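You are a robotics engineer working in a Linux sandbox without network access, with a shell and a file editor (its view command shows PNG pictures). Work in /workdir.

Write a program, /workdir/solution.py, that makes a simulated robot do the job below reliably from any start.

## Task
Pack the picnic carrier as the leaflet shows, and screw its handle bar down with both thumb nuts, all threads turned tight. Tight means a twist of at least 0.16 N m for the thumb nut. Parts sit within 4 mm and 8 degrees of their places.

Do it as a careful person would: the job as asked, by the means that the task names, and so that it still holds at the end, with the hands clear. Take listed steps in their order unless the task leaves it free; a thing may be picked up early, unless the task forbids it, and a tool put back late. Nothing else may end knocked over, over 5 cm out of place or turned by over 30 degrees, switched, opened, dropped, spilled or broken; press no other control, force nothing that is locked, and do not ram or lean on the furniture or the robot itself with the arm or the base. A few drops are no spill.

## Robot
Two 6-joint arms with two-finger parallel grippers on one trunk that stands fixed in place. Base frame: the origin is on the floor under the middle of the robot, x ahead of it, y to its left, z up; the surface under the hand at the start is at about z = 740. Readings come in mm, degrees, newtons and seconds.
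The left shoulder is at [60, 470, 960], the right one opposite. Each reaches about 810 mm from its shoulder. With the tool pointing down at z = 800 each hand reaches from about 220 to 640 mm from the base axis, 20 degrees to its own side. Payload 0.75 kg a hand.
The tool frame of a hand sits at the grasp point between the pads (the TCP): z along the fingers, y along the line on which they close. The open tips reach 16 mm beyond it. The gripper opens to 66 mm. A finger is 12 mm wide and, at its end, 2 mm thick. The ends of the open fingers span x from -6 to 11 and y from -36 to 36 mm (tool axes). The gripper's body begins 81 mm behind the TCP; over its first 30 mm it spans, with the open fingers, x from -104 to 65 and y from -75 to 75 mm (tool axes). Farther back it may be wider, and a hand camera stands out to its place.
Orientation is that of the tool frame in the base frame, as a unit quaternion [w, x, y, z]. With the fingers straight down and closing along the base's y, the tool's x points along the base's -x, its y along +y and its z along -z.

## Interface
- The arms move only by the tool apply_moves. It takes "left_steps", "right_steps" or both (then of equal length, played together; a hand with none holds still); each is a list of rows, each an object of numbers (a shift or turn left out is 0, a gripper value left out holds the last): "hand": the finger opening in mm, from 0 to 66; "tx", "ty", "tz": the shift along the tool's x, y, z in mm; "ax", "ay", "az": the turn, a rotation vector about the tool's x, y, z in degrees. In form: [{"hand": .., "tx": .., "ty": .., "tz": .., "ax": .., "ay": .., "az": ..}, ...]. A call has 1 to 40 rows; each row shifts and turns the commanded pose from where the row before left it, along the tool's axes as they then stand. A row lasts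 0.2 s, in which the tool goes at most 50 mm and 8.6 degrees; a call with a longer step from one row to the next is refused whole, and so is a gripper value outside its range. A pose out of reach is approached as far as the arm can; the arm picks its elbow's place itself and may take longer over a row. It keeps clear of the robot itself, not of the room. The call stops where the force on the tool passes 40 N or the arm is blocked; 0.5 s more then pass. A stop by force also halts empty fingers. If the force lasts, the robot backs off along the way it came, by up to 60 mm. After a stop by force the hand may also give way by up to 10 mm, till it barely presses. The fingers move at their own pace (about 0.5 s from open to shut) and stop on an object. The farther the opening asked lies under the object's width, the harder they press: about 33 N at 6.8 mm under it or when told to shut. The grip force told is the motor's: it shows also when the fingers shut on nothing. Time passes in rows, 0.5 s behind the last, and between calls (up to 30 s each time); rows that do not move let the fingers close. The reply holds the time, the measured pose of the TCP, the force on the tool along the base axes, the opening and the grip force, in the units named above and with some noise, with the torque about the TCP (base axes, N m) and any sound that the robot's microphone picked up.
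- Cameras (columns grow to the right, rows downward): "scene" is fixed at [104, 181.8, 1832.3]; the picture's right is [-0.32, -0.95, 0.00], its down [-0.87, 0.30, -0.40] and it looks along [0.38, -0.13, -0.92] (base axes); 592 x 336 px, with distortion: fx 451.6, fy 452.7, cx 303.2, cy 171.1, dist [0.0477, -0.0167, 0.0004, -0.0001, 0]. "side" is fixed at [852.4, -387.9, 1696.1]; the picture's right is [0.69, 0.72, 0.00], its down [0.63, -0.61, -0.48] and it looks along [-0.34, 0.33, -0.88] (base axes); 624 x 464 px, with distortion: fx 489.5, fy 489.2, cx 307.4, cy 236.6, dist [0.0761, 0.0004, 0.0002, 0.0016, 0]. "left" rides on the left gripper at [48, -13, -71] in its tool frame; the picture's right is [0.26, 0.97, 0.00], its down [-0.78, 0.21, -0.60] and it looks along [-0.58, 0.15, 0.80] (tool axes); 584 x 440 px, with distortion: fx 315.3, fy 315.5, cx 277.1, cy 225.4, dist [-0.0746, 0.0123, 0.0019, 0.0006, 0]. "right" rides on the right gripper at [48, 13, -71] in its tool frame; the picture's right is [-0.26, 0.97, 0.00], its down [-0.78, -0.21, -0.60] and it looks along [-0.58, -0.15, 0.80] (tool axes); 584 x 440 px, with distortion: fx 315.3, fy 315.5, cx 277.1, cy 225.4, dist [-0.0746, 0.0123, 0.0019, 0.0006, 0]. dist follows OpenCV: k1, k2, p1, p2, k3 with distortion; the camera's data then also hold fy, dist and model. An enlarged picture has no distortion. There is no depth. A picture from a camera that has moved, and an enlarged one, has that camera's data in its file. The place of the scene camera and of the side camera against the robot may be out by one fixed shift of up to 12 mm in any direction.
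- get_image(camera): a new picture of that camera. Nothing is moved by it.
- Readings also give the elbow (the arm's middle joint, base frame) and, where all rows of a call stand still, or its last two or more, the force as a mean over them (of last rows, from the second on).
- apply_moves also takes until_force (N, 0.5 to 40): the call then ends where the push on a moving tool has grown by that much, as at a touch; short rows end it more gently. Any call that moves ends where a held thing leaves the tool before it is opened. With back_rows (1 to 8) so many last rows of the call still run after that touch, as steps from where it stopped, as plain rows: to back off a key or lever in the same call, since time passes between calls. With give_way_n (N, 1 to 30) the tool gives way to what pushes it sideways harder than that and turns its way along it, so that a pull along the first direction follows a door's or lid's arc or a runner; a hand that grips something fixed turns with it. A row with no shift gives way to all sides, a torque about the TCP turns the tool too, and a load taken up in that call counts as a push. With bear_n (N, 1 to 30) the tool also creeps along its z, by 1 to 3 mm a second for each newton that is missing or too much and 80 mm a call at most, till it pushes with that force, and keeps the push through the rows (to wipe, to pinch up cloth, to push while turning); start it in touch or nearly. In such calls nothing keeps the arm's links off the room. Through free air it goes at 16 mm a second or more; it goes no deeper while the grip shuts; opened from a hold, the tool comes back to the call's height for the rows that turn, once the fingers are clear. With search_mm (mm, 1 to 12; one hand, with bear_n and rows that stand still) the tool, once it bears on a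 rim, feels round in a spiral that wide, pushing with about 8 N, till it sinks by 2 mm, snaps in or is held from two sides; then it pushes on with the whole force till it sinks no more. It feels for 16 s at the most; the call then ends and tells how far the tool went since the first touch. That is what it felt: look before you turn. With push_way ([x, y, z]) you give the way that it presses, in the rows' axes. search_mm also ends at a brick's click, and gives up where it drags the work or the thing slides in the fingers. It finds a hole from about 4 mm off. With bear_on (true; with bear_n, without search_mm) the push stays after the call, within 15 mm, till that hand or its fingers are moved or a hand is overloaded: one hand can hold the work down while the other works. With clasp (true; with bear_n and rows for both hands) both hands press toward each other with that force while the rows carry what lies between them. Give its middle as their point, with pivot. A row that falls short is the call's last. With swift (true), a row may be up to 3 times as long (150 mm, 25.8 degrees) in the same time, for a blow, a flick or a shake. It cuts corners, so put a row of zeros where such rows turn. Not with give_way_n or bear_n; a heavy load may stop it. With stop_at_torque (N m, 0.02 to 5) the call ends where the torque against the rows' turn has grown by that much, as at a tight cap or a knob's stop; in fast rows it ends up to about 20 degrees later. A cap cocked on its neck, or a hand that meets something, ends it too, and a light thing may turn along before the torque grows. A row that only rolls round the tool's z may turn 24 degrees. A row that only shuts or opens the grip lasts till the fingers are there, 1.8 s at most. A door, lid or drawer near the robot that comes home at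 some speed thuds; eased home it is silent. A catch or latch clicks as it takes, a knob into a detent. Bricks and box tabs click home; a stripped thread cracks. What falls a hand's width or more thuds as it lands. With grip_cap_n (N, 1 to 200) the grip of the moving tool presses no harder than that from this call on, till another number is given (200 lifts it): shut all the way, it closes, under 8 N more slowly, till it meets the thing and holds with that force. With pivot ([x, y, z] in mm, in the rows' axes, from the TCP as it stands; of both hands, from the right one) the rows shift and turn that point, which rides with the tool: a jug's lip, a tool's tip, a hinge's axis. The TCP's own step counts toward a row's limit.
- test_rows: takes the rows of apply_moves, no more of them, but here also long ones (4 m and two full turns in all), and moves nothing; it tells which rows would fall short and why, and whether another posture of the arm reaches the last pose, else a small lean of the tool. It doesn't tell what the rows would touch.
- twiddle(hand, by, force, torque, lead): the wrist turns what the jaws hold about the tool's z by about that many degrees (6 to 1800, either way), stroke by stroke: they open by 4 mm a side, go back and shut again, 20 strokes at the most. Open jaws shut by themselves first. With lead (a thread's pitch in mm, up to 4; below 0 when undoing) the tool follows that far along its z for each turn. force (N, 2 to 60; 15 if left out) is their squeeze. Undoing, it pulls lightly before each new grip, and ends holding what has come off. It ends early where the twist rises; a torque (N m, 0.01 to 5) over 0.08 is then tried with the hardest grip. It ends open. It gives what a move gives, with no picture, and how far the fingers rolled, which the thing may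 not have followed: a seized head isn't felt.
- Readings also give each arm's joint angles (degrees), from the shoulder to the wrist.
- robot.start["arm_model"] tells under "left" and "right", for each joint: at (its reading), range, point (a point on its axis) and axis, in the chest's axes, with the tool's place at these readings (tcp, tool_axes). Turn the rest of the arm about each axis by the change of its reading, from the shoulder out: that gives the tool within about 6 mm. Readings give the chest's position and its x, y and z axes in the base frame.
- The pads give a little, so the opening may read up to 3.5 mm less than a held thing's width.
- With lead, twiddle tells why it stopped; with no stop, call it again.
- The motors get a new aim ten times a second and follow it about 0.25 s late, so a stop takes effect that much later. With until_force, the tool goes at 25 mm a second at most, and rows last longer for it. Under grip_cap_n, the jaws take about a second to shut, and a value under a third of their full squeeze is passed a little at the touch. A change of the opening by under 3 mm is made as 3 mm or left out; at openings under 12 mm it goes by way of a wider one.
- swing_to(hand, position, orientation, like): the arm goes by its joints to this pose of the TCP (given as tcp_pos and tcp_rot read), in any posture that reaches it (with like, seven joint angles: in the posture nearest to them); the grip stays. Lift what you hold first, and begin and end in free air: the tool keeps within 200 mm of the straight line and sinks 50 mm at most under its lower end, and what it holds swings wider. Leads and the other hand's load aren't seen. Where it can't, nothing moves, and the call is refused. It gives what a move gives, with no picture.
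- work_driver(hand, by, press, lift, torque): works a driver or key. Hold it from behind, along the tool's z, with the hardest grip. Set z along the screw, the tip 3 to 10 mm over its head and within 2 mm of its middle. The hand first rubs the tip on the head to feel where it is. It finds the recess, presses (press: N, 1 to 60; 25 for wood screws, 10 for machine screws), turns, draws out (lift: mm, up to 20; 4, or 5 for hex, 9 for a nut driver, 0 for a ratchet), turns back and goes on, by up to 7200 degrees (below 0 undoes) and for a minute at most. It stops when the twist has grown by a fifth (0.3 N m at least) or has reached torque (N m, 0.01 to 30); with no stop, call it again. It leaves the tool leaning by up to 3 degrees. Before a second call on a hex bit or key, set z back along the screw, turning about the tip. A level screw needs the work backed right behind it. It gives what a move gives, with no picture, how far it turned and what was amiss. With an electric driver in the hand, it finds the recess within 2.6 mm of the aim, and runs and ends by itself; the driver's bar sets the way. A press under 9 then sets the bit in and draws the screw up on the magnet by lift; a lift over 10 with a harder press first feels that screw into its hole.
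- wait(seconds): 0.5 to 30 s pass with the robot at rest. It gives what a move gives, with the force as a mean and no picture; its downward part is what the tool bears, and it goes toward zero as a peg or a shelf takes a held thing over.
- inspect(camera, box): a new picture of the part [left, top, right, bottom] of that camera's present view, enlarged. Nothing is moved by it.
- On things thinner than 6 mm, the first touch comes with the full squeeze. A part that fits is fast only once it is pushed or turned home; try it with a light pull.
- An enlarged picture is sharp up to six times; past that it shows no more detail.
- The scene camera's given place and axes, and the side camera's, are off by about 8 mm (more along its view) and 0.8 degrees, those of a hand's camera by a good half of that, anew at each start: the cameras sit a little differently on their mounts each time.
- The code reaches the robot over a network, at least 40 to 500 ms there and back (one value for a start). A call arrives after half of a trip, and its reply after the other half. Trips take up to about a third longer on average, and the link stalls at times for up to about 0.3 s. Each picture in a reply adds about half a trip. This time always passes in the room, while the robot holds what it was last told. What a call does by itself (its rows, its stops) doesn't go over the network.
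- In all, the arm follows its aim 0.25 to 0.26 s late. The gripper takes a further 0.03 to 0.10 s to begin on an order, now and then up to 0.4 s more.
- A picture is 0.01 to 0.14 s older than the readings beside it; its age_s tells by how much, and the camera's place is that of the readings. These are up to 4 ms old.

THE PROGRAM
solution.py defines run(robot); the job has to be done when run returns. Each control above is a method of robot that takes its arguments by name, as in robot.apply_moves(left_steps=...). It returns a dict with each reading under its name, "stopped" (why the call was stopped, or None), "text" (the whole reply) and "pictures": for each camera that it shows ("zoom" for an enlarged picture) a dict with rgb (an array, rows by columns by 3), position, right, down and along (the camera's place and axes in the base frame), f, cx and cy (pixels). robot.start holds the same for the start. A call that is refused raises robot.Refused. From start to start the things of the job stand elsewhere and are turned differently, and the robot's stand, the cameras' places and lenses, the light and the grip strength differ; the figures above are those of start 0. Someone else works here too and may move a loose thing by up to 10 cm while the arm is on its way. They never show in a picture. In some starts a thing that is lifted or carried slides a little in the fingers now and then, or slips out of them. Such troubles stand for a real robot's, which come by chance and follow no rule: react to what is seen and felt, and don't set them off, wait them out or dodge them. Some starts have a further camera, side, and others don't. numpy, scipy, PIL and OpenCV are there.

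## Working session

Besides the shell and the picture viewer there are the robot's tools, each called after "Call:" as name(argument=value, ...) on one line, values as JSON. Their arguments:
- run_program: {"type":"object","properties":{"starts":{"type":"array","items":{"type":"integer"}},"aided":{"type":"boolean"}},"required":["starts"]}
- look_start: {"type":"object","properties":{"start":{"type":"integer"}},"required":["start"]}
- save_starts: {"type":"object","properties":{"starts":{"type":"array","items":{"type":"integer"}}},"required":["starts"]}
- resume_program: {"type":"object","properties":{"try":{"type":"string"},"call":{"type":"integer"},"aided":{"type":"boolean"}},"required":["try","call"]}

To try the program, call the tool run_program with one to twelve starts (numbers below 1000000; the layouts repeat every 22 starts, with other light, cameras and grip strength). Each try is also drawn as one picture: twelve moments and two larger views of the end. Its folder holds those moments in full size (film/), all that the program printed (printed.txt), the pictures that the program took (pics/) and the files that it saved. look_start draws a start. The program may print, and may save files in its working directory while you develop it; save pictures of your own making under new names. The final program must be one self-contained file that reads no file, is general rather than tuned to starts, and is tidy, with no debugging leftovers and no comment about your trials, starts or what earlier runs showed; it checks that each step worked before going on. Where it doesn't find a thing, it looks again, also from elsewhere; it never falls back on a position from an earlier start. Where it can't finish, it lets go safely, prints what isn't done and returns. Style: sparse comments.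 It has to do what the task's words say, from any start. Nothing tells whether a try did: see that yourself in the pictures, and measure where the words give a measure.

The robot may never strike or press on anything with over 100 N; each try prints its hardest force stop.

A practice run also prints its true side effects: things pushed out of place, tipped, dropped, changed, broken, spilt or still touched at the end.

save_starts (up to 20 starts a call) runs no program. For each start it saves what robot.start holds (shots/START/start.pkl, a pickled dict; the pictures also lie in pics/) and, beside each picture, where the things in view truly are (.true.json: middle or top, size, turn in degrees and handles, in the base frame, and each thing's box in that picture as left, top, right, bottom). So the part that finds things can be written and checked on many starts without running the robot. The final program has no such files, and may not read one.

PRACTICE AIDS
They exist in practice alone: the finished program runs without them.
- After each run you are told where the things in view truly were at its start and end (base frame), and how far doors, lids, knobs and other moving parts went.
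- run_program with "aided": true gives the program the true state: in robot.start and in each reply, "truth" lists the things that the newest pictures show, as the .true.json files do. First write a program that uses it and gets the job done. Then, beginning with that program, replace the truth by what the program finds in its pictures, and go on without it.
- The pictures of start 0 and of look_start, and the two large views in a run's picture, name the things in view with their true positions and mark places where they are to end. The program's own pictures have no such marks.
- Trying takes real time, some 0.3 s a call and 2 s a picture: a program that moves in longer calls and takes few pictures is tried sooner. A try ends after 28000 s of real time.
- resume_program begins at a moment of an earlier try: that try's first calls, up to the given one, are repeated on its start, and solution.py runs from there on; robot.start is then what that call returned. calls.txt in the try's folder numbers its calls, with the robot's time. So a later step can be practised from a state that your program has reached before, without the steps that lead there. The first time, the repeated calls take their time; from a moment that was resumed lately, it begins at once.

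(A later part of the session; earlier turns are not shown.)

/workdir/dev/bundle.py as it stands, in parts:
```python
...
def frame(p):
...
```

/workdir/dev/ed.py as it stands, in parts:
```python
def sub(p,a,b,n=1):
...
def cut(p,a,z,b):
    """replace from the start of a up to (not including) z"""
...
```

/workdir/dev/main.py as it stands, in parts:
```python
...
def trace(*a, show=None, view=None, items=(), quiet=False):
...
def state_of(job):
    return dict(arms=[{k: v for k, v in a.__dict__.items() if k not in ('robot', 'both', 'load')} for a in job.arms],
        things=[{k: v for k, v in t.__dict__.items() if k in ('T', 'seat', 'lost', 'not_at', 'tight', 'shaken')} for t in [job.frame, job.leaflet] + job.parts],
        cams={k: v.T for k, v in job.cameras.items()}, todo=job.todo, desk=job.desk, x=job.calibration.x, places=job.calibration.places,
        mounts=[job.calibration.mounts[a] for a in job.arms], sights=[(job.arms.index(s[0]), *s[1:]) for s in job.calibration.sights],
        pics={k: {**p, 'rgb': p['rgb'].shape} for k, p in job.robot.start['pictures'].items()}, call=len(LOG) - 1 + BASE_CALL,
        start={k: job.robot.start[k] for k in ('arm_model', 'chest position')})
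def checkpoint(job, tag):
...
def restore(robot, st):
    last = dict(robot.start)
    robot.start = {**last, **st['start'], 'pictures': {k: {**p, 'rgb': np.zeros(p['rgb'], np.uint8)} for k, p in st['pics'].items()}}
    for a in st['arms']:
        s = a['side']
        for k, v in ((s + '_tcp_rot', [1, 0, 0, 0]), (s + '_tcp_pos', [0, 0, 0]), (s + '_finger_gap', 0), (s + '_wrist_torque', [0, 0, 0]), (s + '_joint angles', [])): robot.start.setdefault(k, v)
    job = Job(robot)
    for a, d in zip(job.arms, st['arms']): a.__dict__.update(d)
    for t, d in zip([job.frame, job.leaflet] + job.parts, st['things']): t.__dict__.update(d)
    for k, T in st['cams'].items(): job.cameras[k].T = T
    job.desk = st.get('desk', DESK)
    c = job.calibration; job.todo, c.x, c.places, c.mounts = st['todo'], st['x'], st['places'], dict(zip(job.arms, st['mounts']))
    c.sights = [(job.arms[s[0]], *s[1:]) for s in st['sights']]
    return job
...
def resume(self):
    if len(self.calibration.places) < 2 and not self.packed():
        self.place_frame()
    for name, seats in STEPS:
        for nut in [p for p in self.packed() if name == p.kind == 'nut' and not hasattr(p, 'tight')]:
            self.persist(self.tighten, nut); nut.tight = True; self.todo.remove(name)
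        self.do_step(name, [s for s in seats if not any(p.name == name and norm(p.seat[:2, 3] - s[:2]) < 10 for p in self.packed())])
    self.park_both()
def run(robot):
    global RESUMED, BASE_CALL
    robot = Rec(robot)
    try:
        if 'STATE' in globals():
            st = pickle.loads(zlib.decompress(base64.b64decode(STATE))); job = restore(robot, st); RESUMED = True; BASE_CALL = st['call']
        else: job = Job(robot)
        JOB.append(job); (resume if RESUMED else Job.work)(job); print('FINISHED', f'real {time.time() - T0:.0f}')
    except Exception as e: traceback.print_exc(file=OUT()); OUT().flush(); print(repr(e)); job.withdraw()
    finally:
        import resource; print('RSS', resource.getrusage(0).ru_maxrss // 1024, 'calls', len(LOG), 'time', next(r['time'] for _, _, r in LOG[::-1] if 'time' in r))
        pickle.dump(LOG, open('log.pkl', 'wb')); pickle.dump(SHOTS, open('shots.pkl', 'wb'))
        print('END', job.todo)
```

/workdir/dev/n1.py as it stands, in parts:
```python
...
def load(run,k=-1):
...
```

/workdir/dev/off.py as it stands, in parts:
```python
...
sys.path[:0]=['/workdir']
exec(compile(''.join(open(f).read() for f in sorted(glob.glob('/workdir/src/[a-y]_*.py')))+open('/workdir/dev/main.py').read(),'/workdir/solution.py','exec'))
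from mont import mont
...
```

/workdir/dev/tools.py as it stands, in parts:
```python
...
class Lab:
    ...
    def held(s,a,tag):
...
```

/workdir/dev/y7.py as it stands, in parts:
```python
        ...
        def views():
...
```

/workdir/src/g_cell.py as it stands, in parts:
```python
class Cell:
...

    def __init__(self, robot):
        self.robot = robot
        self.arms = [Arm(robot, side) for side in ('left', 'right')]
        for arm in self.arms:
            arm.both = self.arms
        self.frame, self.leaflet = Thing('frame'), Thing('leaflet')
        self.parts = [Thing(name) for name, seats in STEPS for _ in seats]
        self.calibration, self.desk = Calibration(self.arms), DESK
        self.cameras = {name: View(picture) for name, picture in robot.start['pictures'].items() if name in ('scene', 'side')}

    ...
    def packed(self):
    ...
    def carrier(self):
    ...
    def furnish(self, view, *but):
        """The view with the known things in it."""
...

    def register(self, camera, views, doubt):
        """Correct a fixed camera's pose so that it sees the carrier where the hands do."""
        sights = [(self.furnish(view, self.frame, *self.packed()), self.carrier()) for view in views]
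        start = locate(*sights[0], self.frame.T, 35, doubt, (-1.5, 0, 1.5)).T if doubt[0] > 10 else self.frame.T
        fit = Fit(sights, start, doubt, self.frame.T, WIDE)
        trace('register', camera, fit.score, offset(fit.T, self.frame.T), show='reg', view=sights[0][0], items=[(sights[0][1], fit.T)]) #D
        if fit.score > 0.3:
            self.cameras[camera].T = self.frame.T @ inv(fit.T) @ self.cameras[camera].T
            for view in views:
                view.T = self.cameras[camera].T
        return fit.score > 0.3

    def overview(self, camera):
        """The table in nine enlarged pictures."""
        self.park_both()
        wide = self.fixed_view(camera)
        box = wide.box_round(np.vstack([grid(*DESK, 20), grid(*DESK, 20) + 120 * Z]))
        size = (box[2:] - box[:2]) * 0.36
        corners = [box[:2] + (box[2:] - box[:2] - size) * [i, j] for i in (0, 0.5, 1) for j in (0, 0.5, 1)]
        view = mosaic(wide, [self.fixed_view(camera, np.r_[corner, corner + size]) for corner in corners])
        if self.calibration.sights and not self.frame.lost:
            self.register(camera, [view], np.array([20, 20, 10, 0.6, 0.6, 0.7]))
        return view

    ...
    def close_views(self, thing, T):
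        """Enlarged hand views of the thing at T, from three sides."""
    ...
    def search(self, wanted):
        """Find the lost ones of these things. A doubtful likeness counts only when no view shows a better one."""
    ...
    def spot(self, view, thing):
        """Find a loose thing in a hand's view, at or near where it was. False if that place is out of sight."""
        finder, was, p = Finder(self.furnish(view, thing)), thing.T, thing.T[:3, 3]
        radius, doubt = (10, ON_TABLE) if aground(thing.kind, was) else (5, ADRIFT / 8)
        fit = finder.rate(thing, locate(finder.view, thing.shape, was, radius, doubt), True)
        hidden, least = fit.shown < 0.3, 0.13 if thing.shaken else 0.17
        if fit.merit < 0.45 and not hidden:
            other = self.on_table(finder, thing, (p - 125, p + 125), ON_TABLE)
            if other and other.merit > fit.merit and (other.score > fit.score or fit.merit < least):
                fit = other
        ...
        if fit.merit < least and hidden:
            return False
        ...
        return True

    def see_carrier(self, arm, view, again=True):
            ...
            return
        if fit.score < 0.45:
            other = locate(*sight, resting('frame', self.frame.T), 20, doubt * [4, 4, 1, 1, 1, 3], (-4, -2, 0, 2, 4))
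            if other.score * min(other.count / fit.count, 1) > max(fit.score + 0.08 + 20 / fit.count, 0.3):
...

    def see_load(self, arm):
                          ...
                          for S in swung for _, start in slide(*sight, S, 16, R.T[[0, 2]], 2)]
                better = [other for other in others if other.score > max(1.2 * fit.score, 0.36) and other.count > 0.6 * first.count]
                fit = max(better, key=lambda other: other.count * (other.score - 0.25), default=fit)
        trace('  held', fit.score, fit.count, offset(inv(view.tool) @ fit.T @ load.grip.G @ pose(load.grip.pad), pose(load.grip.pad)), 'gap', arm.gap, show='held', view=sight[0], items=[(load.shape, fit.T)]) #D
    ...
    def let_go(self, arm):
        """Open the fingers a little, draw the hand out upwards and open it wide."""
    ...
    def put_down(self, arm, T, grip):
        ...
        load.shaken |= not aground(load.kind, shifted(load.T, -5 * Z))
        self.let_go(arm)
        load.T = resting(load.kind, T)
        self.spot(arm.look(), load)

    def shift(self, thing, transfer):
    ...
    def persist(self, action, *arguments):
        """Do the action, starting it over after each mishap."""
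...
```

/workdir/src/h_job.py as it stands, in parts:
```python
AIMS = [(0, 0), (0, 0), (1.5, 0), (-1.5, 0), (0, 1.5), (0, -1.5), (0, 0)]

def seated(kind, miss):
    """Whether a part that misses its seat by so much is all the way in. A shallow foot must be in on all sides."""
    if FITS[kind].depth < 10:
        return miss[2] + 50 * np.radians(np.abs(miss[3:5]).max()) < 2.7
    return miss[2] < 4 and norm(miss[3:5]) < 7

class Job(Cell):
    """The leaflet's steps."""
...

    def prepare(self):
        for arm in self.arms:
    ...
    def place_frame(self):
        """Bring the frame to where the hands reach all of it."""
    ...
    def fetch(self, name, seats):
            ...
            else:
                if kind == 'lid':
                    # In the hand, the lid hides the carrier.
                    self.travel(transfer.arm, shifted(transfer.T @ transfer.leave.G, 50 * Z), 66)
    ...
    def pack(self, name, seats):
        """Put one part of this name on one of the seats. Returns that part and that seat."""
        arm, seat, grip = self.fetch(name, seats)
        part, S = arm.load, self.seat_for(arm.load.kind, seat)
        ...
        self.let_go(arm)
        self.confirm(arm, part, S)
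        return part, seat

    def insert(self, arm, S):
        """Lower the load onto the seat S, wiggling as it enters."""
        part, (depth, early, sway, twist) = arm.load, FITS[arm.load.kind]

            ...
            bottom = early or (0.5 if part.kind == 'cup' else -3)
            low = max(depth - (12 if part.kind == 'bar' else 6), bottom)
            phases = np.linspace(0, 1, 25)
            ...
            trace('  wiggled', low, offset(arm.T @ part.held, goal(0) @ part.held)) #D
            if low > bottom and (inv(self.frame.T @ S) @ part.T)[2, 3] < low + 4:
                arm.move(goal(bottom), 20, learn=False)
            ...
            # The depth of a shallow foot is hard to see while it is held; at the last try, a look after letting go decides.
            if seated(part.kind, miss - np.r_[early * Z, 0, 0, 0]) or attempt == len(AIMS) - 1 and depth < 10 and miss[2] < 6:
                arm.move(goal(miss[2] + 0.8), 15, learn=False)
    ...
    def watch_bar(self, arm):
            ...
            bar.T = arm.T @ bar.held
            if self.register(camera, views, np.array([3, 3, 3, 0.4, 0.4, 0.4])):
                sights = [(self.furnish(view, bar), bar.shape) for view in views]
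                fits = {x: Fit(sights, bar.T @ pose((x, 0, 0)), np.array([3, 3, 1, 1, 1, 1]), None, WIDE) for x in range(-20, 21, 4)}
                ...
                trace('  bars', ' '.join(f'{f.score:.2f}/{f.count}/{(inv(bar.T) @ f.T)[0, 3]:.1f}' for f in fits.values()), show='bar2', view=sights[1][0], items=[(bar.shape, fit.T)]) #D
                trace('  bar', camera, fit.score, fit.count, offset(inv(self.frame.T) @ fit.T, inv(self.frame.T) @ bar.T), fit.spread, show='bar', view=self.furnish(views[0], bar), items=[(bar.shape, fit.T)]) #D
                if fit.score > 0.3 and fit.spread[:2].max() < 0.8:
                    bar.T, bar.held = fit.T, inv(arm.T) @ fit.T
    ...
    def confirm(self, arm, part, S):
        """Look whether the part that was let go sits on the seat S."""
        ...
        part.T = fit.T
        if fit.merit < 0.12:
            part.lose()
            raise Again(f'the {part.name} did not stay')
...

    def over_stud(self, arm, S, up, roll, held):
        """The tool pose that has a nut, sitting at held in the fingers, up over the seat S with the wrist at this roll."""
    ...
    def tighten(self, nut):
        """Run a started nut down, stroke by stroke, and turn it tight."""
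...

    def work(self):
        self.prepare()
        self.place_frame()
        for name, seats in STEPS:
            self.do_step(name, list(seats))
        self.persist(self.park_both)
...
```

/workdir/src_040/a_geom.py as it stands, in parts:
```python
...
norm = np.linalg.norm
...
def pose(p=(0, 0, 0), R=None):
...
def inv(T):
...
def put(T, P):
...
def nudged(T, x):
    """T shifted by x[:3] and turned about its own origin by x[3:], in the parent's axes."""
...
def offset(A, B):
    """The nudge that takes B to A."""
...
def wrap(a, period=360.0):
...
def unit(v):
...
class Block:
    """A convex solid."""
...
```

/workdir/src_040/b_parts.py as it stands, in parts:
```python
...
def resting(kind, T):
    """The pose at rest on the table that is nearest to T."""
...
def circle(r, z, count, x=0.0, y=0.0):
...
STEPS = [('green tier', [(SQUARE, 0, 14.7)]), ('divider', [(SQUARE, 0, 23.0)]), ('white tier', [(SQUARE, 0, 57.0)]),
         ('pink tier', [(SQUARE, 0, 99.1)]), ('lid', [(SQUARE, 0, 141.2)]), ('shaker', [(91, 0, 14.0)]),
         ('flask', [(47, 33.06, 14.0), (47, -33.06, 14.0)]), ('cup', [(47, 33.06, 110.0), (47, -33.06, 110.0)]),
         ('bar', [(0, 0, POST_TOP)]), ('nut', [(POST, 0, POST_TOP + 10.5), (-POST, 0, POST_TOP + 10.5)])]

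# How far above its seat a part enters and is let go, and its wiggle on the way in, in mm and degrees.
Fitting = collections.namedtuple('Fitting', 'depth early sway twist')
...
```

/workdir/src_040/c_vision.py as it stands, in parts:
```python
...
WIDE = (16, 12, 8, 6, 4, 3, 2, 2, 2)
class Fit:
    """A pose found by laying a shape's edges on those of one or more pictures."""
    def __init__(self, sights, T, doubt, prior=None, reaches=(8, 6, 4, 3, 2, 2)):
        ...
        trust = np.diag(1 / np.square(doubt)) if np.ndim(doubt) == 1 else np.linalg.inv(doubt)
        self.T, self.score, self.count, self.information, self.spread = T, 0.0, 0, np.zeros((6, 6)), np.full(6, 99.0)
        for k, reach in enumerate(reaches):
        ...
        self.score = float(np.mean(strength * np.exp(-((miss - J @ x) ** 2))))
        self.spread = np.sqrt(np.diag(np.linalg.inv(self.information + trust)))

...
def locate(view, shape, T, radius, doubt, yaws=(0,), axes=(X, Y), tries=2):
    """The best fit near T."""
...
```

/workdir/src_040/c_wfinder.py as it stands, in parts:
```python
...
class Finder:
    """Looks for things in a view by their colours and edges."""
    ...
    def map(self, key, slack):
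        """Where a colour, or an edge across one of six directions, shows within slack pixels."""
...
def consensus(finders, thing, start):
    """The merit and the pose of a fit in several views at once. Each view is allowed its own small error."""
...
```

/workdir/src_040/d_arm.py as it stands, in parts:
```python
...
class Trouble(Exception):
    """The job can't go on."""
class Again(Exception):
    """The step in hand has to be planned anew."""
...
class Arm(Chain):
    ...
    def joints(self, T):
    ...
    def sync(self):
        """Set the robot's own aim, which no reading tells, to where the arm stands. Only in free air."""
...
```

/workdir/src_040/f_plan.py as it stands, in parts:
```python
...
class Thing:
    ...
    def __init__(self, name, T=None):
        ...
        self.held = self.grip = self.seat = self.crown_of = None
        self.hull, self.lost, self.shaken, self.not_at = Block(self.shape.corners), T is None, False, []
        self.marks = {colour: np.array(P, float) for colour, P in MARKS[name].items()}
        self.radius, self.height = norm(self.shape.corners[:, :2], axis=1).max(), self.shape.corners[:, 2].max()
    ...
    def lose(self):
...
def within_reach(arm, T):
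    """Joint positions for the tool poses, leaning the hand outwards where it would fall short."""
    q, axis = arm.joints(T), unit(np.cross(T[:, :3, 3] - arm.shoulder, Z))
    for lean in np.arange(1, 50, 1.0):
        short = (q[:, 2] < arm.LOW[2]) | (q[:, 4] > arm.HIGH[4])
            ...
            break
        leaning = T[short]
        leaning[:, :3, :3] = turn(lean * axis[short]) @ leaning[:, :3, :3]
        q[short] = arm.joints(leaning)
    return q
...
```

```bash
cd /workdir && cat > dev/q3.py <<'E'
exec(open('/workdir/dev/off.py').read())
import re
num=lambda l:np.array(list(map(float,re.search(r'\[(.*?)\]',l).group(1).split())))
ev=[]
for run in sorted(glob.glob('/workdir/runs/0[34]*')):
    if not os.path.exists(run+'/shots.pkl') or os.path.basename(run)<'031': continue
    L=open(run+'/trace.txt').read().split('\n'); prev=None; tot=0
    for i,l in enumerate(L):
        if ' took ' in l: prev=np.zeros(6); name=l.split(' took ')[1].split(' left')[0].split(' right')[0]; pn=None
        elif '  held ' in l and prev is not None:
            x=num(l); d=x-prev; n=int(l.split()[0])
            if norm(d[:3])>3.2 or norm(d[3:])>4:
                rest=[]
                for m in L[i+1:]:
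                    if ' aligned ' in m: rest.append('a')
                    if 'RESULT' in m or 'AGAIN' in m or ' down ' in m: rest.append(m.split(' ',1)[1][:28]); break
                print(os.path.basename(run),n,name,l.split()[2:4],prev.round(0),'->',x.round(0),''.join(rest)); ev.append((os.path.basename(run),n,pn,name,x))
            prev=x; pn=n
pickle.dump(ev,open('/tmp/ev.pkl','wb'))
E
timeout 500 python3 dev/q3.py | sed 's/\. */ /g;s/  */ /g' | cut -c1-150
```

```text
031_start10 266 pink tier ['0 51', '227'] [0 0 0 0 0 0 ] -> [ 0 -0 4 0 -0 0 ] aaaaaaaaRESULT pink tier 0 40 0 57 [
031_start11 586 lid ['0 66', '241'] [-1 0 -1 -2 -2 -7 ] -> [ -2 0 -2 -2 -1 -11 ] aAGAIN the lid does not go in
031_start14 402 cup ['0 70', '248'] [0 0 0 0 0 0 ] -> [ 0 -0 -1 -1 -6 0 ] down [ 0 12 0 36 0 72 -0
031_start14 499 nut ['0 46', '159'] [ 1 -0 -2 -0 0 0 ] -> [ 1 -0 -4 -0 -13 -0 ] AGAIN the nut has slid too f
031_start15 138 white tier ['0 71', '213'] [0 0 0 0 0 0 ] -> [ 1 -0 4 1 -0 -0 ] aRESULT white tier 0 44 0 70 
031_start15 361 bar ['0 67', '159'] [-2 -0 2 -0 0 -0 ] -> [ 4 -2 8 -0 5 0 ] RESULT bar 0 43 0 64 [-0 54 
031_start8 308 flask ['0 68', '176'] [0 0 0 0 0 0 ] -> [ 3 -0 -4 -0 -2 0 ] down [ 2 74 -0 69 2 15 -0
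031_start8 588 nut ['0 50', '150'] [0 0 0 0 0 0 ] -> [ 1 0 -3 -0 -0 0 ] aaaaRESULT nut 0 50 0 53 [ -0 49
031_start9 676 shaker ['0 54', '104'] [0 0 0 0 0 0 ] -> [ 0 -1 0 0 -23 -1 ] AGAIN the shaker has slid to
031_start9 700 shaker ['0 37', '130'] [0 0 0 0 0 0 ] -> [ 1 -0 5 2 -16 -0 ] down [-29 29 22 79 -4 51
032_start11 415 cup ['0 66', '232'] [0 0 0 0 0 0 ] -> [ 1 -0 -3 -0 -1 0 ] aRESULT cup 0 43 0 68 [-0 6 
032_start12 84 cup ['0 69', '233'] [0 0 0 0 0 0 ] -> [-3 -0 -3 0 -0 -0 ] down [ 2 56 0 47 0 96 0
032_start16 324 flask ['0 65', '149'] [0 0 0 0 0 0 ] -> [-2 0 -3 0 -0 -0 ] aRESULT flask 0 34 0 65 [-1 0
032_start17 318 flask ['0 68', '169'] [0 0 0 0 0 0 ] -> [-4 0 -2 -0 -1 0 ] aRESULT flask 0 36 0 57 [-0 7
032_start17 534 nut ['0 57', '118'] [0 0 0 0 0 0 ] -> [ 1 0 3 0 -0 -0 ] down [ 0 81 0 55 0 06 0
032_start18 362 lid ['0 70', '207'] [0 0 0 0 0 0 ] -> [ 5 0 -2 0 -5 1 ] AGAIN the lid has slid too f
032_start18 418 shaker ['0 40', '86'] [0 0 0 0 0 0 ] -> [ -2 -1 7 -0 -25 -1 ] AGAIN the shaker has slid to
032_start18 422 shaker ['0 59', '115'] [ -2 -1 7 -0 -25 -1 ] -> [ 1 -1 2 0 -36 -1 ] down [ 2 64 2 56 0 23 0
034_start13 148 shaker ['0 46', '186'] [0 0 0 0 0 0 ] -> [ 2 -0 -1 -0 6 -0 ] down [-1 54 0 14 1 49 -0
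034_start13 218 cup ['0 71', '177'] [0 0 0 0 0 0 ] -> [-4 -0 -3 -0 -2 0 ] down [ 0 37 0 02 -0 5 0
036_start5 99 nut ['0 40', '130'] [0 0 0 0 0 0 ] -> [-3 -0 2 -0 -7 -0 ] down [-0 16 0 38 -2 19 0
037_start12 388 cup ['0 62', '252'] [0 0 0 0 0 0 ] -> [ 0 0 -3 1 1 0 ] aRESULT cup 0 51 0 70 [-0 86 
037_start13 142 divider ['0 68', '33'] [ 0 -0 -1 -0 0 0 ] -> [ 2 -0 -3 0 0 0 ] RESULT divider 0 50 0 76 [ 0
037_start13 412 bar ['0 63', '219'] [0 0 0 0 0 0 ] -> [ 2 0 -3 2 -1 -1 ] aaaaaaaaAGAIN the bar does not go in
037_start13 521 bar ['0 48', '222'] [ 6 4 -3 9 -3 -4 ] -> [ 7 5 13 11 -3 -4 ] AGAIN the bar does not go in
037_start23 357 shaker ['0 67', '139'] [ 0 0 1 -2 1 1 ] -> [-1 -0 0 -0 -7 -0 ] down [-0 35 1 99 0 4 0
037_start24 84 divider ['0 74', '253'] [0 0 0 0 0 0 ] -> [ 0 -0 1 0 -5 -0 ] down [ 0 3 -0 19 0 08 0
037_start24 165 green tier ['0 56', '212'] [-0 -0 -0 0 -0 -0 ] -> [-1 0 6 0 -1 -0 ] aaRESULT green tier 0 42 0 61 
037_start24 211 divider ['0 67', '274'] [-0 -0 -0 0 0 -0 ] -> [ 3 0 -13 0 -22 -0 ] AGAIN the divider has slid t
037_start24 215 divider ['0 78', '302'] [ 3 0 -13 0 -22 -0 ] -> [ 9 0 -15 0 -38 0 ] AGAIN the right arm did not 
037_start25 400 bar ['0 53', '176'] [0 0 0 0 0 0 ] -> [ 6 -1 5 0 -6 1 ] aRESULT bar 0 52 0 64 [ 0 02 
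037_start25 417 bar ['0 56', '166'] [ 6 -1 5 0 -6 1 ] -> [ 4 -1 7 0 -12 1 ] RESULT bar 0 52 0 64 [ 0 02 
039_start26 171 green tier ['0 56', '201'] [0 0 0 0 0 0 ] -> [ 2 -0 9 0 5 -0 ] aaRESULT green tier 0 44 0 64 
039_start28 120 nut ['0 48', '142'] [0 0 0 0 0 0 ] -> [-4 -0 -3 -0 -0 0 ] down [-0 08 -0 6 -0 04 -0
039_start28 567 cup ['0 66', '262'] [0 0 0 0 0 0 ] -> [ 1 0 -3 0 1 0 ] aRESULT cup 0 53 0 69 [-0 11 
039_start31 345 green tier ['0 67', '148'] [-1 0 0 0 -0 0 ] -> [10 -0 1 1 0 0 ] aaaaaaAGAIN the green tier does no
039_start31 400 green tier ['0 64', '166'] [11 -0 1 1 -0 -0 ] -> [10 -0 6 1 -1 -0 ] down [ 0 21 -4 1 1 3 -0
039_start31 421 green tier ['0 64', '242'] [-1 -0 3 1 0 0 ] -> [-2 -0 9 1 0 0 ] aRESULT green tier 0 47 0 64 
039_start31 455 divider ['0 45', '16'] [ 0 0 0 -0 -0 0 ] -> [-11 -0 6 -0 -90 0 ] AGAIN the divider has slid t
039_start31 459 divider ['0 82', '94'] [-11 -0 6 -0 -90 0 ] -> [ 0 0 0 -0 -0 0 ] AGAIN the divider has swung 
039_start31 481 divider ['0 76', '101'] [0 0 0 0 0 0 ] -> [ 1 0 5 -0 12 0 ] aRESULT divider 0 53 0 68 [-0
039_start31 529 white tier ['0 69', '140'] [0 0 0 0 0 0 ] -> [ 0 0 6 -0 -0 -0 ] down [ 1 25 1 08 4 04 0
039_start31 736 flask ['0 67', '221'] [0 0 0 0 0 0 ] -> [-0 -0 4 0 2 0 ] down [-0 94 -0 67 0 48 0
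039_start31 1061 nut ['0 57', '123'] [0 0 0 0 0 0 ] -> [ 2 0 4 -0 -0 0 ] down [ 1 69 0 29 0 82 0
039_start32 217 divider ['0 73', '249'] [0 0 0 0 0 0 ] -> [ 2 0 -1 0 -4 0 ] aRESULT divider 0 61 0 74 [ 1
039_start32 269 pink tier ['0 71', '302'] [0 0 0 0 0 0 ] -> [ 1 0 6 1 -0 0 ] aRESULT pink tier 0 58 0 73 [
039_start32 572 bar ['0 74', '182'] [0 0 0 0 0 0 ] -> [-1 0 5 -1 0 1 ] aRESULT bar 0 35 0 58 [ 0 72 
040_start26 305 white tier ['0 55', '250'] [0 0 0 0 0 0 ] -> [ 0 -0 8 1 -5 -0 ] aaaaaaAGAIN the white tier does no
040_start26 679 flask ['0 68', '172'] [ 1 0 -1 -0 1 0 ] -> [ 1 0 4 -0 0 0 ] aaRESULT flask 0 46 0 61 [ 0 3
040_start27 146 nut ['0 46', '149'] [0 0 0 0 0 0 ] -> [-3 0 -3 -0 -0 0 ] down [ 0 6 -0 53 0 72 0
040_start27 743 cup ['0 61', '255'] [0 0 0 0 0 0 ] -> [-0 -0 -3 0 -0 -0 ] aRESULT cup 0 46 0 68 [-0 42 
040_start27 793 cup ['0 56', '268'] [0 0 0 0 0 0 ] -> [ 1 -0 -6 -1 0 0 ] aRESULT cup 0 51 0 66 [ 1 25 
040_start33 143 divider ['0 81', '251'] [0 0 0 0 0 0 ] -> [ 1 0 -0 0 -8 -0 ] down [ 0 02 1 14 2 78 0
040_start33 469 white tier ['0 74', '118'] [ 0 0 -0 1 0 -0 ] -> [0 0 4 1 0 0 ] RESULT white tier 0 32 0 63 
040_start33 877 bar ['0 76', '205'] [ 1 -0 1 0 -0 -0 ] -> [-6 -1 4 -2 1 1 ] aRESULT bar 0 56 0 73 [-0 86 
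040_start33 892 bar ['0 74', '181'] [-6 -1 4 -2 1 1 ] -> [ 1 -1 2 -2 1 1 ] RESULT bar 0 56 0 73 [-0 86 
040_start34 794 bar ['0 59', '175'] [-2 -0 -0 1 0 -0 ] -> [-1 1 -3 0 -4 -1 ] RESULT bar 0 44 0 61 [ 1 7 
040_start35 556 cup ['0 62', '256'] [0 0 0 0 0 0 ] -> [-2 -0 -3 -0 -0 0 ] aRESULT cup 0 46 0 68 [ 0 17 
040_start36 757 nut ['0 46', '145'] [0 0 0 0 0 0 ] -> [-3 0 -1 0 -0 -0 ] aRESULT nut 0 46 0 49 [ 0 14
041_start38 163 green tier ['0 62', '292'] [-0 0 -0 -0 -1 0 ] -> [ 2 0 12 -0 -2 0 ] aRESULT green tier 0 49 0 65 
041_start38 342 flask ['0 66', '170'] [0 0 0 0 0 0 ] -> [ 0 0 4 0 -0 -0 ] aRESULT flask 0 36 0 66 [-0 4
041_start39 678 nut ['0 51', '138'] [-0 0 0 0 0 0 ] -> [ 1 0 -3 -0 -6 -0 ] aRESULT nut 0 35 0 58 [ -0 52
041_start40 283 lid ['0 72', '236'] [0 0 0 0 0 0 ] -> [ 0 0 -2 -0 -4 -1 ] AGAIN the lid has slid too f
041_start40 468 bar ['0 72', '204'] [0 0 0 0 0 0 ] -> [-1 -0 6 -1 -0 -0 ] aRESULT bar 0 50 0 64 [ 0 31 
041_start40 495 nut ['0 53', '131'] [0 0 0 0 0 0 ] -> [ 0 -0 4 -0 1 0 ] aRESULT nut 0 43 0 52 [ -0 1
041_start44 101 flask ['0 49', '173'] [0 0 0 0 0 0 ] -> [ 2 0 -2 -0 -4 0 ] down [ 1 69 0 58 0 15 0
041_start44 178 green tier ['0 58', '274'] [0 0 0 0 0 0 ] -> [0 0 4 1 0 0 ] aRESULT green tier 0 35 0 60 
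041_start44 304 pink tier ['0 72', '294'] [0 0 0 0 0 0 ] -> [ 1 -0 15 1 1 0 ] aRESULT pink tier 0 46 0 62 [
041_start44 451 cup ['0 50', '233'] [0 0 0 0 0 0 ] -> [ 4 -0 -1 -1 1 0 ] aRESULT cup 0 44 0 61 [ 0 99 
041_start44 491 cup ['0 56', '230'] [0 0 0 0 0 0 ] -> [ 2 -0 5 -0 0 -0 ] aRESULT cup 0 41 0 57 [ 0 54 
041_start44 526 bar ['0 68', '197'] [-1 -0 -1 0 -0 0 ] -> [-1 -1 5 -0 1 0 ] RESULT bar 0 44 0 64 [-0 68 
041_start45 140 green tier ['0 57', '254'] [0 0 0 0 0 0 ] -> [-2 0 1 0 4 -0 ] aRESULT green tier 0 55 0 67 
041_start45 287 shaker ['0 40', '101'] [ 1 -0 1 -0 -0 0 ] -> [ 6 -1 -5 -0 -38 -1 ] AGAIN the shaker has slid to
041_start45 538 cup ['0 62', '239'] [0 0 0 0 0 0 ] -> [-2 0 -4 -0 -0 0 ] aRESULT cup 0 34 0 55 [0 41 0
041_start46 689 lid ['0 68', '232'] [0 0 0 0 0 0 ] -> [ 4 -0 -1 0 -0 -0 ] aAGAIN the lid has slid too f
041_start46 780 lid ['0 75', '224'] [-0 0 -1 -0 -3 0 ] -> [-1 0 -1 -1 -9 0 ] down [ 1 58 -1 19 0 93 -0
041_start46 829 lid ['0 71', '228'] [ 1 1 -1 -1 -2 0 ] -> [ 2 0 -1 -2 -7 0 ] down [-0 36 -1 71 0 95 -0
041_start47 144 green tier ['0 60', '376'] [0 0 0 0 0 0 ] -> [ 5 -0 -2 0 1 -0 ] aaaaaaaRESULT green tier 0 29 0 50 
041_start47 216 green tier ['0 61', '353'] [0 0 0 0 0 0 ] -> [-1 -0 4 0 -2 -0 ] down [ 0 95 -2 13 0 64 -0
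041_start47 529 bar ['0 40', '217'] [0 0 0 0 0 0 ] -> [ 8 -0 15 1 5 -0 ] aaaaRESULT bar 0 47 0 68 [ 0 75 
041_start47 541 bar ['0 41', '216'] [ 8 -0 15 1 5 -1 ] -> [-5 -3 4 1 5 -1 ] aaaRESULT bar 0 47 0 68 [ 0 75 
041_start47 552 bar ['0 51', '199'] [-5 -3 4 0 5 -1 ] -> [-2 -3 2 -1 5 0 ] aaRESULT bar 0 47 0 68 [ 0 75 
041_start47 699 nut ['0 49', '145'] [0 0 0 0 0 0 ] -> [ 1 -0 -4 -0 0 0 ] aRESULT nut 0 41 0 54 [ -0 54
041_start48 372 flask ['0 78', '172'] [0 0 0 0 0 0 ] -> [ 0 -0 -3 -0 -0 -0 ] aRESULT flask 0 43 0 75 [-0 0
041_start48 400 cup ['0 65', '240'] [0 0 0 0 0 0 ] -> [ 1 0 -4 0 0 -0 ] aRESULT cup 0 52 0 75 [ 0 23 
041_start49 359 cup ['0 60', '242'] [0 0 0 0 0 0 ] -> [ 3 0 1 0 0 -0 ] aRESULT cup 0 44 0 67 [ 0 46 
041_start50 496 cup ['0 58', '250'] [0 0 0 0 0 0 ] -> [-0 0 4 0 -2 -0 ] aRESULT cup 0 44 0 66 [-0 37 
041_start50 522 cup ['0 70', '248'] [0 0 0 0 0 0 ] -> [ 4 0 3 0 0 -0 ] aRESULT cup 0 38 0 76 [-0 01 
041_start50 551 bar ['0 80', '211'] [0 0 0 0 0 0 ] -> [-1 0 5 -1 0 0 ] aRESULT bar 0 37 0 63 [ 1 34 
```

```bash
cd /workdir && python3 - <<'E'
exec(open('dev/ed.py').read())
H='src/h_job.py'; G='src/g_cell.py'; F='src/f_plan.py'; B='src/b_parts.py'; V='src/c_vision.py'
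# fitting table
cut(B,"# How far above its seat a part enters",None,'''# How far above its seat a part enters and is let go, how far it is first tried, and its wiggle, in mm and degrees.
Fitting = collections.namedtuple('Fitting', 'depth early probe sway twist')
FITS = {'tier': Fitting(4.2, 0, 6, 0.8, 0.8), 'divider': Fitting(38, 0, 6, 0.5, 0), 'lid': Fitting(4, 0, 6, 0.8, 0.8),
        'shaker': Fitting(15.3, 7, 6, 1.0, 0), 'flask': Fitting(15.3, 0, 6, 0.8, 0), 'cup': Fitting(19, 0, 12, 0, 0),
        'bar': Fitting(19.6, 0, 12, 0, 1.3), 'nut': Fitting(9.1, 4, 0, 0, 0)}
SHALLOW = ('tier', 'lid')
RELEASE, REGRIP = 9, 5
''')
sub(H,"(depth, early, sway, twist)","(depth, early, probe, sway, twist)")
sub(H,"low = max(depth - (12 if part.kind == 'bar' else 6), bottom)","low = max(depth - probe, bottom)")
sub(H,"[2, 3] < low + 4:","[2, 3] < low + probe / 2 + 1:")
sub(H,"or attempt == len(AIMS) - 1 and depth < 10 and miss[2] < 6:","or (attempt == len(AIMS) - 1 and part.kind in SHALLOW and miss[2] < 6):")
sub(H,"if FITS[kind].depth < 10:\n        return miss","if kind in SHALLOW:\n        return miss")
sub(H,"""                if kind == 'lid':
                    # In the hand, the lid hides the carrier.""","""                if kind in SHALLOW:
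                    # In the hand, this part hides the carrier.""")
# lean about the load
sub(F,'''    """Joint positions for the tool poses, leaning the hand outwards where it would fall short."""
    q, axis = arm.joints(T), unit(np.cross(T[:, :3, 3] - arm.shoulder, Z))
''','''    """Joint positions for the tool poses. Where the hand would fall short, it leans outwards about the foot of its load."""
    q, axis = arm.joints(T), unit(np.cross(T[:, :3, 3] - arm.shoulder, Z))
    foot = pose(arm.load.held[:3, 3]) if arm.load else np.eye(4)
''')
sub(F,"""        leaning = T[short]
""","""        leaning = T[short] @ foot
""")
sub(F,"q[short] = arm.joints(leaning)","q[short] = arm.joints(leaning @ inv(foot))")
sub(F,"""        self.hull, self.lost, self.shaken, self.not_at = Block(self.shape.corners), T is None, False, []
""","""        self.hull, self.not_at = Block(self.shape.corners), []
        self.lost, self.shaken, self.tight = T is None, False, False
""")
# weak direction
sub(V,"self.T, self.score, self.count, self.information, self.spread = T, 0.0, 0, np.zeros((6, 6)), np.full(6, 99.0)",
      "self.T, self.score, self.count, self.information, self.doubt = T, 0.0, 0, np.zeros((6, 6)), np.linalg.inv(trust)")
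sub(V,"self.spread = np.sqrt(np.diag(np.linalg.inv(self.information + trust)))","self.doubt = np.linalg.inv(self.information + trust)")
sub(H,"fit.spread[:2].max() < 0.8","np.diag(fit.doubt)[:2].max() < 0.8 ** 2")
sub(H,"fit.spread, show","np.diag(fit.doubt) ** .5, show")
sub(G,"""        if fit.score < 0.45:
            other = locate(*sight""","""        variances, ways = np.linalg.eigh(fit.doubt[:2, :2])
        if variances[1] > 0.6 ** 2:
            # Edges that all run one way don't tell how far along them the carrier stands.
            firm = block_diag(ways @ np.diag([9, 0.01]) @ ways.T, np.diag(doubt[2:] ** 2))
            fit = Fit([sight], self.frame.T, firm, resting('frame', self.frame.T), WIDE[2:])
        if fit.score < 0.45:
            other = locate(*sight""")
sub(G,"""                better = [other for other in others if other.score > max(1.2 * fit.score, 0.36) and other.count > 0.6 * first.count]
""","""                better = [other for other in others if other.count > 0.6 * first.count
                          and other.score > max(fit.score * (1.2 + min(abs((inv(T) @ other.T)[:3, 3] @ load.held[0, :3]) / 25, 0.25)), 0.36)]
""")
sub(G,"if other and other.merit > fit.merit and (other.score > fit.score or fit.merit < least):","if other and other.merit > fit.merit and (other.score > 1.25 * fit.score or fit.merit < least):")
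# register
cut(G,"    def register(self, camera, views, doubt):","    def overview(",'''    def register(self, views, doubt):
        """Correct the pose that the views share, so that they show the carrier where it is known to be."""
        sights = [(self.furnish(view, self.frame, *self.packed()), self.carrier()) for view in views]
        start = locate(*sights[0], self.frame.T, 35, doubt, (-1.5, 0, 1.5)).T if doubt[0] > 10 else self.frame.T
        fit = Fit(sights, start, doubt, self.frame.T, WIDE)
        trace('register', fit.score, fit.count, offset(fit.T, self.frame.T), show='reg', view=sights[0][0], items=[(sights[0][1], fit.T)]) #D
        if fit.score > 0.3:
            for view in views:
                view.T = self.frame.T @ inv(fit.T) @ view.T
        return fit.score > 0.3

''')
sub(G,"""            self.register(camera, [view], np.array([20, 20, 10, 0.6, 0.6, 0.7]))
""","""            self.register([view], np.array([20, 20, 10, 0.6, 0.6, 0.7]))
            self.cameras[camera].T = view.T
""")
sub(H,"if self.register(camera, views, np.array([3, 3, 3, 0.4, 0.4, 0.4])):\n","if self.register(views, np.array([3, 3, 3, 0.4, 0.4, 0.4])):\n                self.cameras[camera].T = views[0].T\n")
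# confirm, stack check, main loop
cut(H,"        if fit.merit < 0.12:\n            part.lose()","    def over_stud(",'''        if part.kind in SHALLOW:
            return self.examine(part, S)
        if fit.merit < 0.12:
            part.lose()
            raise Again(f'the {part.name} did not stay')
        if part.kind != 'nut' and not seated(part.kind, miss, 3.2):
            raise Again(f'the {part.name} does not sit right')
        part.seat = inv(self.frame.T) @ fit.T

    def examine(self, part, S):
        """A shallow foot may ride on the rim below it. Close views from three sides tell whether it sits in the seat S."""
        T, above = self.frame.T @ S, [other for other in self.packed() if other.kind == 'divider' and part.name == 'green tier']
        views, was, part.seat = self.close_views(part, T), part.T, None
        for view in views:
            self.register([view], np.array([2, 2, 1.5, 0.3, 0.3, 0.6]))
        finders = [Finder(self.furnish(view, part)) for view in views]
        starts = [was, T] + [T @ pose(p) for p in circle(5, 3, 4)]
        merit, part.T = max((consensus(finders, part, start) for start in starts), key=lambda fit: fit[0])
        miss = offset(inv(self.frame.T) @ part.T, S)
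        miss[5] = wrap(miss[5], 90)
        for finder in finders: trace('EXAMINED', part.name, merit, miss, show='exam', view=finder.view, items=[(part.shape, part.T)]) #D
        if merit > 0.17 and seated(part.kind, miss, 3.2):
            part.seat = nudged(S, miss * [1, 1, 0, 0, 0, 1])
            return
        for other in above:
            other.seat = None
        if merit < 0.17:
            part.lose()
        raise Again(f'the {part.name} does not sit right')

    def check_stack(self):
        """Make sure that the tiers have not been knocked askew. The topmost part tells."""
        stack = [part for part in self.packed() if part.kind in SHALLOW]
        if stack and not any(part.kind == 'bar' for part in self.packed()):
            self.examine(stack[-1], stack[-1].seat)

    def recover(self):
        super().recover()
        self.check_stack()

''')
cut(H,"def seated(kind, miss):","class Job(Cell)",'''def seated(kind, miss, play=np.inf):
    """Whether a part that misses its seat by so much is all the way in. A shallow foot must be in on all sides."""
    if kind in SHALLOW:
        return norm(miss[:2]) < play and miss[2] + 50 * np.radians(np.abs(miss[3:5]).max()) < 2.7
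    return norm(miss[:2]) < play and miss[2] < 4 and norm(miss[3:5]) < 7


''')
cut(H,"    def __init__(self, robot):\n        super().__init__(robot)","    def prepare(",'''    def undone(self):
        return [part.name for part in self.parts if part.seat is None or (part.kind == 'nut' and not part.tight)]

''')
sub(H,'''        """Put one part of this name on one of the seats. Returns that part and that seat."""
''','''        """Put one part of this name on one of the seats."""
''')
sub(H,"""        self.confirm(arm, part, S)
        return part, seat
""","""        self.confirm(arm, part, S)
""")
sub(H,"""                self.let_go(arm)
                arm.sync()
                return
""","""                nut.tight = True
                self.let_go(arm)
                return arm.sync()
""")
cut(H,"    def work(self):",None,'''    def proceed(self):
        """Do the first of the leaflet's steps that is still open."""
        for nut in (part for part in self.packed() if part.kind == 'nut' and not part.tight):
            checkpoint(self, 'tighten') #D
            return self.tighten(nut)
        for name, seats in STEPS:
            taken = [part.seat[:2, 3] for part in self.packed() if part.name == name]
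            free = [seat for seat in seats if all(norm(p - seat[:2]) > 10 for p in taken)]
            if free:
                checkpoint(self, name) #D
                if name == 'bar':
                    self.check_stack()
                return self.pack(name, free)

    def work(self):
        self.prepare()
        self.place_frame()
        self.finish()

    def finish(self):
        for _ in range(30):
            self.persist(self.proceed)
            if not self.undone():
                return self.persist(self.park_both)
        raise Trouble('the parts do not stay in their places')
''')
sub('src/z_main.py','job.todo','job.undone()')
M='dev/main.py'
sub(M,"todo=job.todo, ","")
sub(M,"job.todo, c.x, c.places, c.mounts = st['todo'], st['x']","c.x, c.places, c.mounts = st['x']")
cut(M,"    for name, seats in STEPS:\n        for nut","def run(robot)","    self.finish()\n")
sub(M,"print('END', job.todo)","print('END', job.undone())")
E
grep -n "spread" src/*.py dev/sim.py dev/n3.py dev/h4.py; cat dev/sim.py
```

```text
src/c_wfinder.py:47:        return np.max([weight * np.exp(-0.25 * (((seen - middle) / spread) ** 2).sum(-1))
src/c_wfinder.py:48:                       for weight, (middle, spread) in zip((1, 0.7, 0.7), np.float32(COLOURS[colour]))], 0)
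exec(open('/workdir/dev/off.py').read())
import lay
checkpoint=lambda *a:None
trace=lambda *a,**k:None
Arm.look=lambda s:None
def clear_of(j,part,T,gap):
    P=put(T,shadow(put(pose(R=T[:3,:3]),part.hull.corners))@T[:3,:3])[:,:2]
    return cKDTree(j.points(part)[:,:2]).query(P)[0].min()>gap and not any(o.holds(np.r_[T[:2,3],TABLE+5],0) for o in j.things(part)) and P[:,0].min()>205
class Dry(Job):
    def take(s,arm,t,g):
        if s.moves and s.rng.random()<s.moves and t is not s.frame:
            for _ in range(100):
                a=s.rng.uniform(0,6.3); T=shifted(t.T,s.rng.uniform(55,95)*np.array([np.cos(a),np.sin(a),0]))
                if aground(t.kind,t.T) and clear_of(s,t,T,15) and min(norm(T[:3,3]+15*Z-b.shoulder) for b in s.arms)<735:
                    t.T=T; s.moves=0; s.out.append(f'MOVED {t.name} {T[:2,3].round()}'); raise Again('moved')
        arm.load=t; t.grip=g; t.held=inv(g.G); s.out.append(f'{t.name[:5]}:{arm.side[0]}{g.tilt:.0f}'); s.count+=1
    def slip(s,arm,goal):
        t=arm.load
        if s.slips and s.rng.random()<s.slips:
            S=stances(t.kind); S=S[0] if s.rng.random()<0.4 else S[s.rng.integers(len(S))]; p=t.T[:3,3]+s.rng.uniform(0.15,1)*(goal-t.T)[:3,3]
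            for k in range(400):
                T=level((*(p[:2]+s.rng.normal(0,10+k/3+25*(S[2,2]<.5),2)),TABLE),s.rng.uniform(0,360))@S
                if clear_of(s,t,T,1): break
            t.T=T; t.shaken=True; arm.load=None; s.slips*=0.5; s.out.append(f'SLIP {t.name} {T[:2,3].round()} tilt {tilt_of(T):.0f} {np.degrees(np.arctan2(T[1,2],T[0,2])):.0f}'); raise Again('slip')
    def put_down(s,arm,T,g): s.slip(arm,T); arm.load.T=resting(arm.load.kind,T); arm.load=None; s.out[-1]+='v'
    def calibrate(s,n): s.calibration.sights=[1]
    def search(s,w):
        for t in w: t.lost=t.T is None
    def carry_frame(s,path): s.frame.T=path[-1]; s.out.append(f'FRAME{path[-1][:2,3].round()}{yaw_of(path[-1]):.0f}')
    def pack(s,name,seats):
        arm,seat,g=s.fetch(name,seats); t=arm.load; T=s.frame.T@pose(seat); s.slip(arm,T)
        t.seat=pose(seat); t.T=T; arm.load=None; return t,seat
    def tighten(s,n): pass
    def travel(s,*a): pass
    def see_carrier(s,*a): pass
    def park_both(s): pass
    def clear_hand(s,a): pass
def dry(n,seed,moves,slips):
    st=pickle.load(open(f'/workdir/shots/{n}/start.pkl','rb')); j=Dry(type('R',(),{'start':st,'Refused':KeyError})); j.out=[]; t0=time.time()
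    j.rng=np.random.default_rng(seed*100+n); j.moves,j.slips,j.count=moves,slips,0; e=j.rng.normal(0,4,3)*[1,1,0]*bool(seed)
    for a in j.arms: a.zero=j.rng.normal(0,1,6)*[1,.5,.5,2.5,2.5,1]*bool(seed)
    for t in lay.things(n):
        if t['name']=='leaflet': continue
        x=next(x for x in [j.frame]+j.parts if x.name==NAME.get(t['name'],t['name']) and x.lost); x.T=shifted(truth_pose(t),e); x.lost=False
    j.leaflet.T=level((max(t.T[0,3]+t.radius for t in j.parts if t.kind!='bar')+130,0,TABLE),0); j.leaflet.lost=False
    j.measure_desk(); j.calibrate(0); j.prepare=lambda:None; ok='ok'
    try: j.work()
    except Trouble as e: ok='TROUBLE '+str(e)
    return j,ok,time.time()-t0
if __name__=='__main__':
    seeds,moves,slips=eval(sys.argv[1]),float(sys.argv[2]),float(sys.argv[3])
    for seed in seeds:
        for n in eval(sys.argv[4]):
            j,ok,t=dry(n,seed,moves,slips)
            print(n,seed,f'{t:.0f}s',j.count,ok,*[o for o in j.out if o[:4] in ('SLIP','MOVE','FRAM') or len(sys.argv)>5],flush=True)
```

```bash
cd /workdir && python3 - <<'E'
exec(open('dev/ed.py').read())
G='src/g_cell.py'
cut(G,"                better = [other for other in others if other.count","                fit = max(better",'''                # Things slide along the fingers rather than across them.
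                across = [put(inv(view.tool) @ other.T @ inv(load.held), load.grip.pad)[0] - load.grip.pad[0] for other in others]
                better = [other for other, x in zip(others, across) if other.count > 0.6 * first.count
                          and other.score > max(fit.score * (1.2 + min(abs(x) / 25, 0.25)), 0.36)]
''')
S='dev/sim.py'
sub(S,"    def tighten(s,n): pass\n","    def tighten(s,n): n.tight=True\n    def check_stack(s): pass\n")
sub(S,"; return t,seat","")
E
timeout 200 python3 dev/sim.py '[1]' 0.08 0.08 '[0,2]'; awk '$1>=280 && $1<=297' runs/041_start38/trace.txt | cut -c1-120;  python3 dev/tr.py 041_start38 285 300 shaker frame; awk '$1>=255 && $1<=284' runs/041_start40/trace.txt | cut -c1-120; ./build.sh dev
```

```text
0 1 16s 18 ok FRAME[340.  20.]-90 SLIP flask [ 416. -132.] tilt 0 0
2 1 15s 18 ok FRAME[ 400. -100.]-30 MOVED green tier [611. 462.] SLIP flask [ 402. -196.] tilt 0 0
282   near shaker 0.21 0.42 1.00 171 [-0.02 -0.01  0.09 -0.06 -0.06  0.  ]
287 took shaker right tilt 14.00 gap 8.20 [-0.06 -0.23  1.18 -0.14 -0.14  0.35] q [28. 42. 80.  1. 45. -4.]
289   held 0.32 137 [ 0.04 -0.06  1.15  0.27  0.61 -0.06] gap 8.20
289   carrier hidden 0.60 75 [-0.22 -0.84  0.05  0.03  0.1  -0.08]
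292   held 0.66 141 [ 2.69  0.05 -0.35  0.25 -1.34 -0.03] gap 8.20
292   carrier 0.69 217 [-0.54 -0.5   0.47 -0.03  0.1   0.04]
293   aligned [-0.01  0.44 17.31 -0.24 -0.08  0.28]
294   wiggled 9.30 [-0.44  1.49  8.63  0.42  0.07 -0.18]
296   held 0.67 118 [ 2.62  0.09 -0.26 -0.04 -1.77  0.04] gap 8.20
296   carrier 0.73 230 [ 0.06  0.13 -0.    0.01 -0.01  0.01]
296   askew 1.77 2.01 0.1155347734437788
296 AGAIN the shaker has slid too far in the fingers
285 frame ((341, -7, 836), -77, 0); shaker ((500, -227, 780), 8, 0)
286 shaker ((499, -227, 780), 9, 1)
288 shaker ((360, -91, 990), -84, 1)
290 shaker ((361, -93, 825), -84, 2)
291 shaker ((360, -93, 815), -84, 2)
292 shaker ((360, -93, 815), -83, 2)
293 shaker ((361, -95, 811), -83, 0)
294 shaker ((361, -95, 802), -84, 1)
297 shaker ((360, -96, 825), -84, 1)
298 shaker ((360, -95, 824), -84, 1)
299 shaker ((425, -206, 804), 7, 0)
255   held 0.66 128 [-0.71  0.03 -0.24  0.51  0.17 -0.13] gap 4.30
255   carrier 0.80 420 [ 0.1  -0.02 -0.14  0.   -0.04  0.05]
258   held 0.73 128 [-0.72  0.04 -0.46  0.68  0.19 -0.09] gap 4.30
258   carrier 0.73 363 [-0.01  0.06 -0.33 -0.1  -0.02  0.  ]
261   aligned [ 0.39 -0.36  5.94 -0.11 -0.01  0.25]
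262   wiggled -1.80 [ 0.28  0.89  0.73 -0.01 -0.02 -0.29]
264   held 0.70 122 [-0.68  0.06 -0.37  0.98  0.1   0.07] gap 4.30
264   carrier 0.74 361 [-0.08 -0.1   0.4   0.07  0.05  0.07]
264   bottom [ 0.55 -0.41 -0.06 -0.26  0.22 -0.41]
267   centred [ 0.51  0.32  1.35 -0.1   0.   -0.4 ]
271   carrier 0.80 426 [-0.02 -0.01  0.01  0.06 -0.04 -0.13]
271 RESULT pink tier 0.57 0.73 [ 0.42  0.24  0.21  0.25  0.14 -0.45]
271 fetch lid 3.21 0 [336.49 -65.72]
273   carrier 0.60 315 [-0.06  0.11 -0.16 -0.14  0.03 -0.09]
275 spot lid 0.71 0.80 [-0.9  -0.34  0.45 -0.03  0.   -0.07] 0.94
278   near lid 0.56 0.80 0.84 246 [ 0.28  0.04  0.76 -0.19 -0.05  0.06]
281 took lid left tilt 10.00 gap 22.20 [ 0.09  0.61 -0.63 -0.13 -0.03 -0.04] q [-29.  35. 110. -14.  36. 104.]
283   held 0.72 236 [ 0.25  0.18 -1.75 -0.28 -4.28 -1.34] gap 22.20
283   carrier hidden 0.00 0 [0. 0. 0. 0. 0. 0.]
283   askew 4.28 0.00 inf
283 AGAIN the lid has slid too far in the fingers
```

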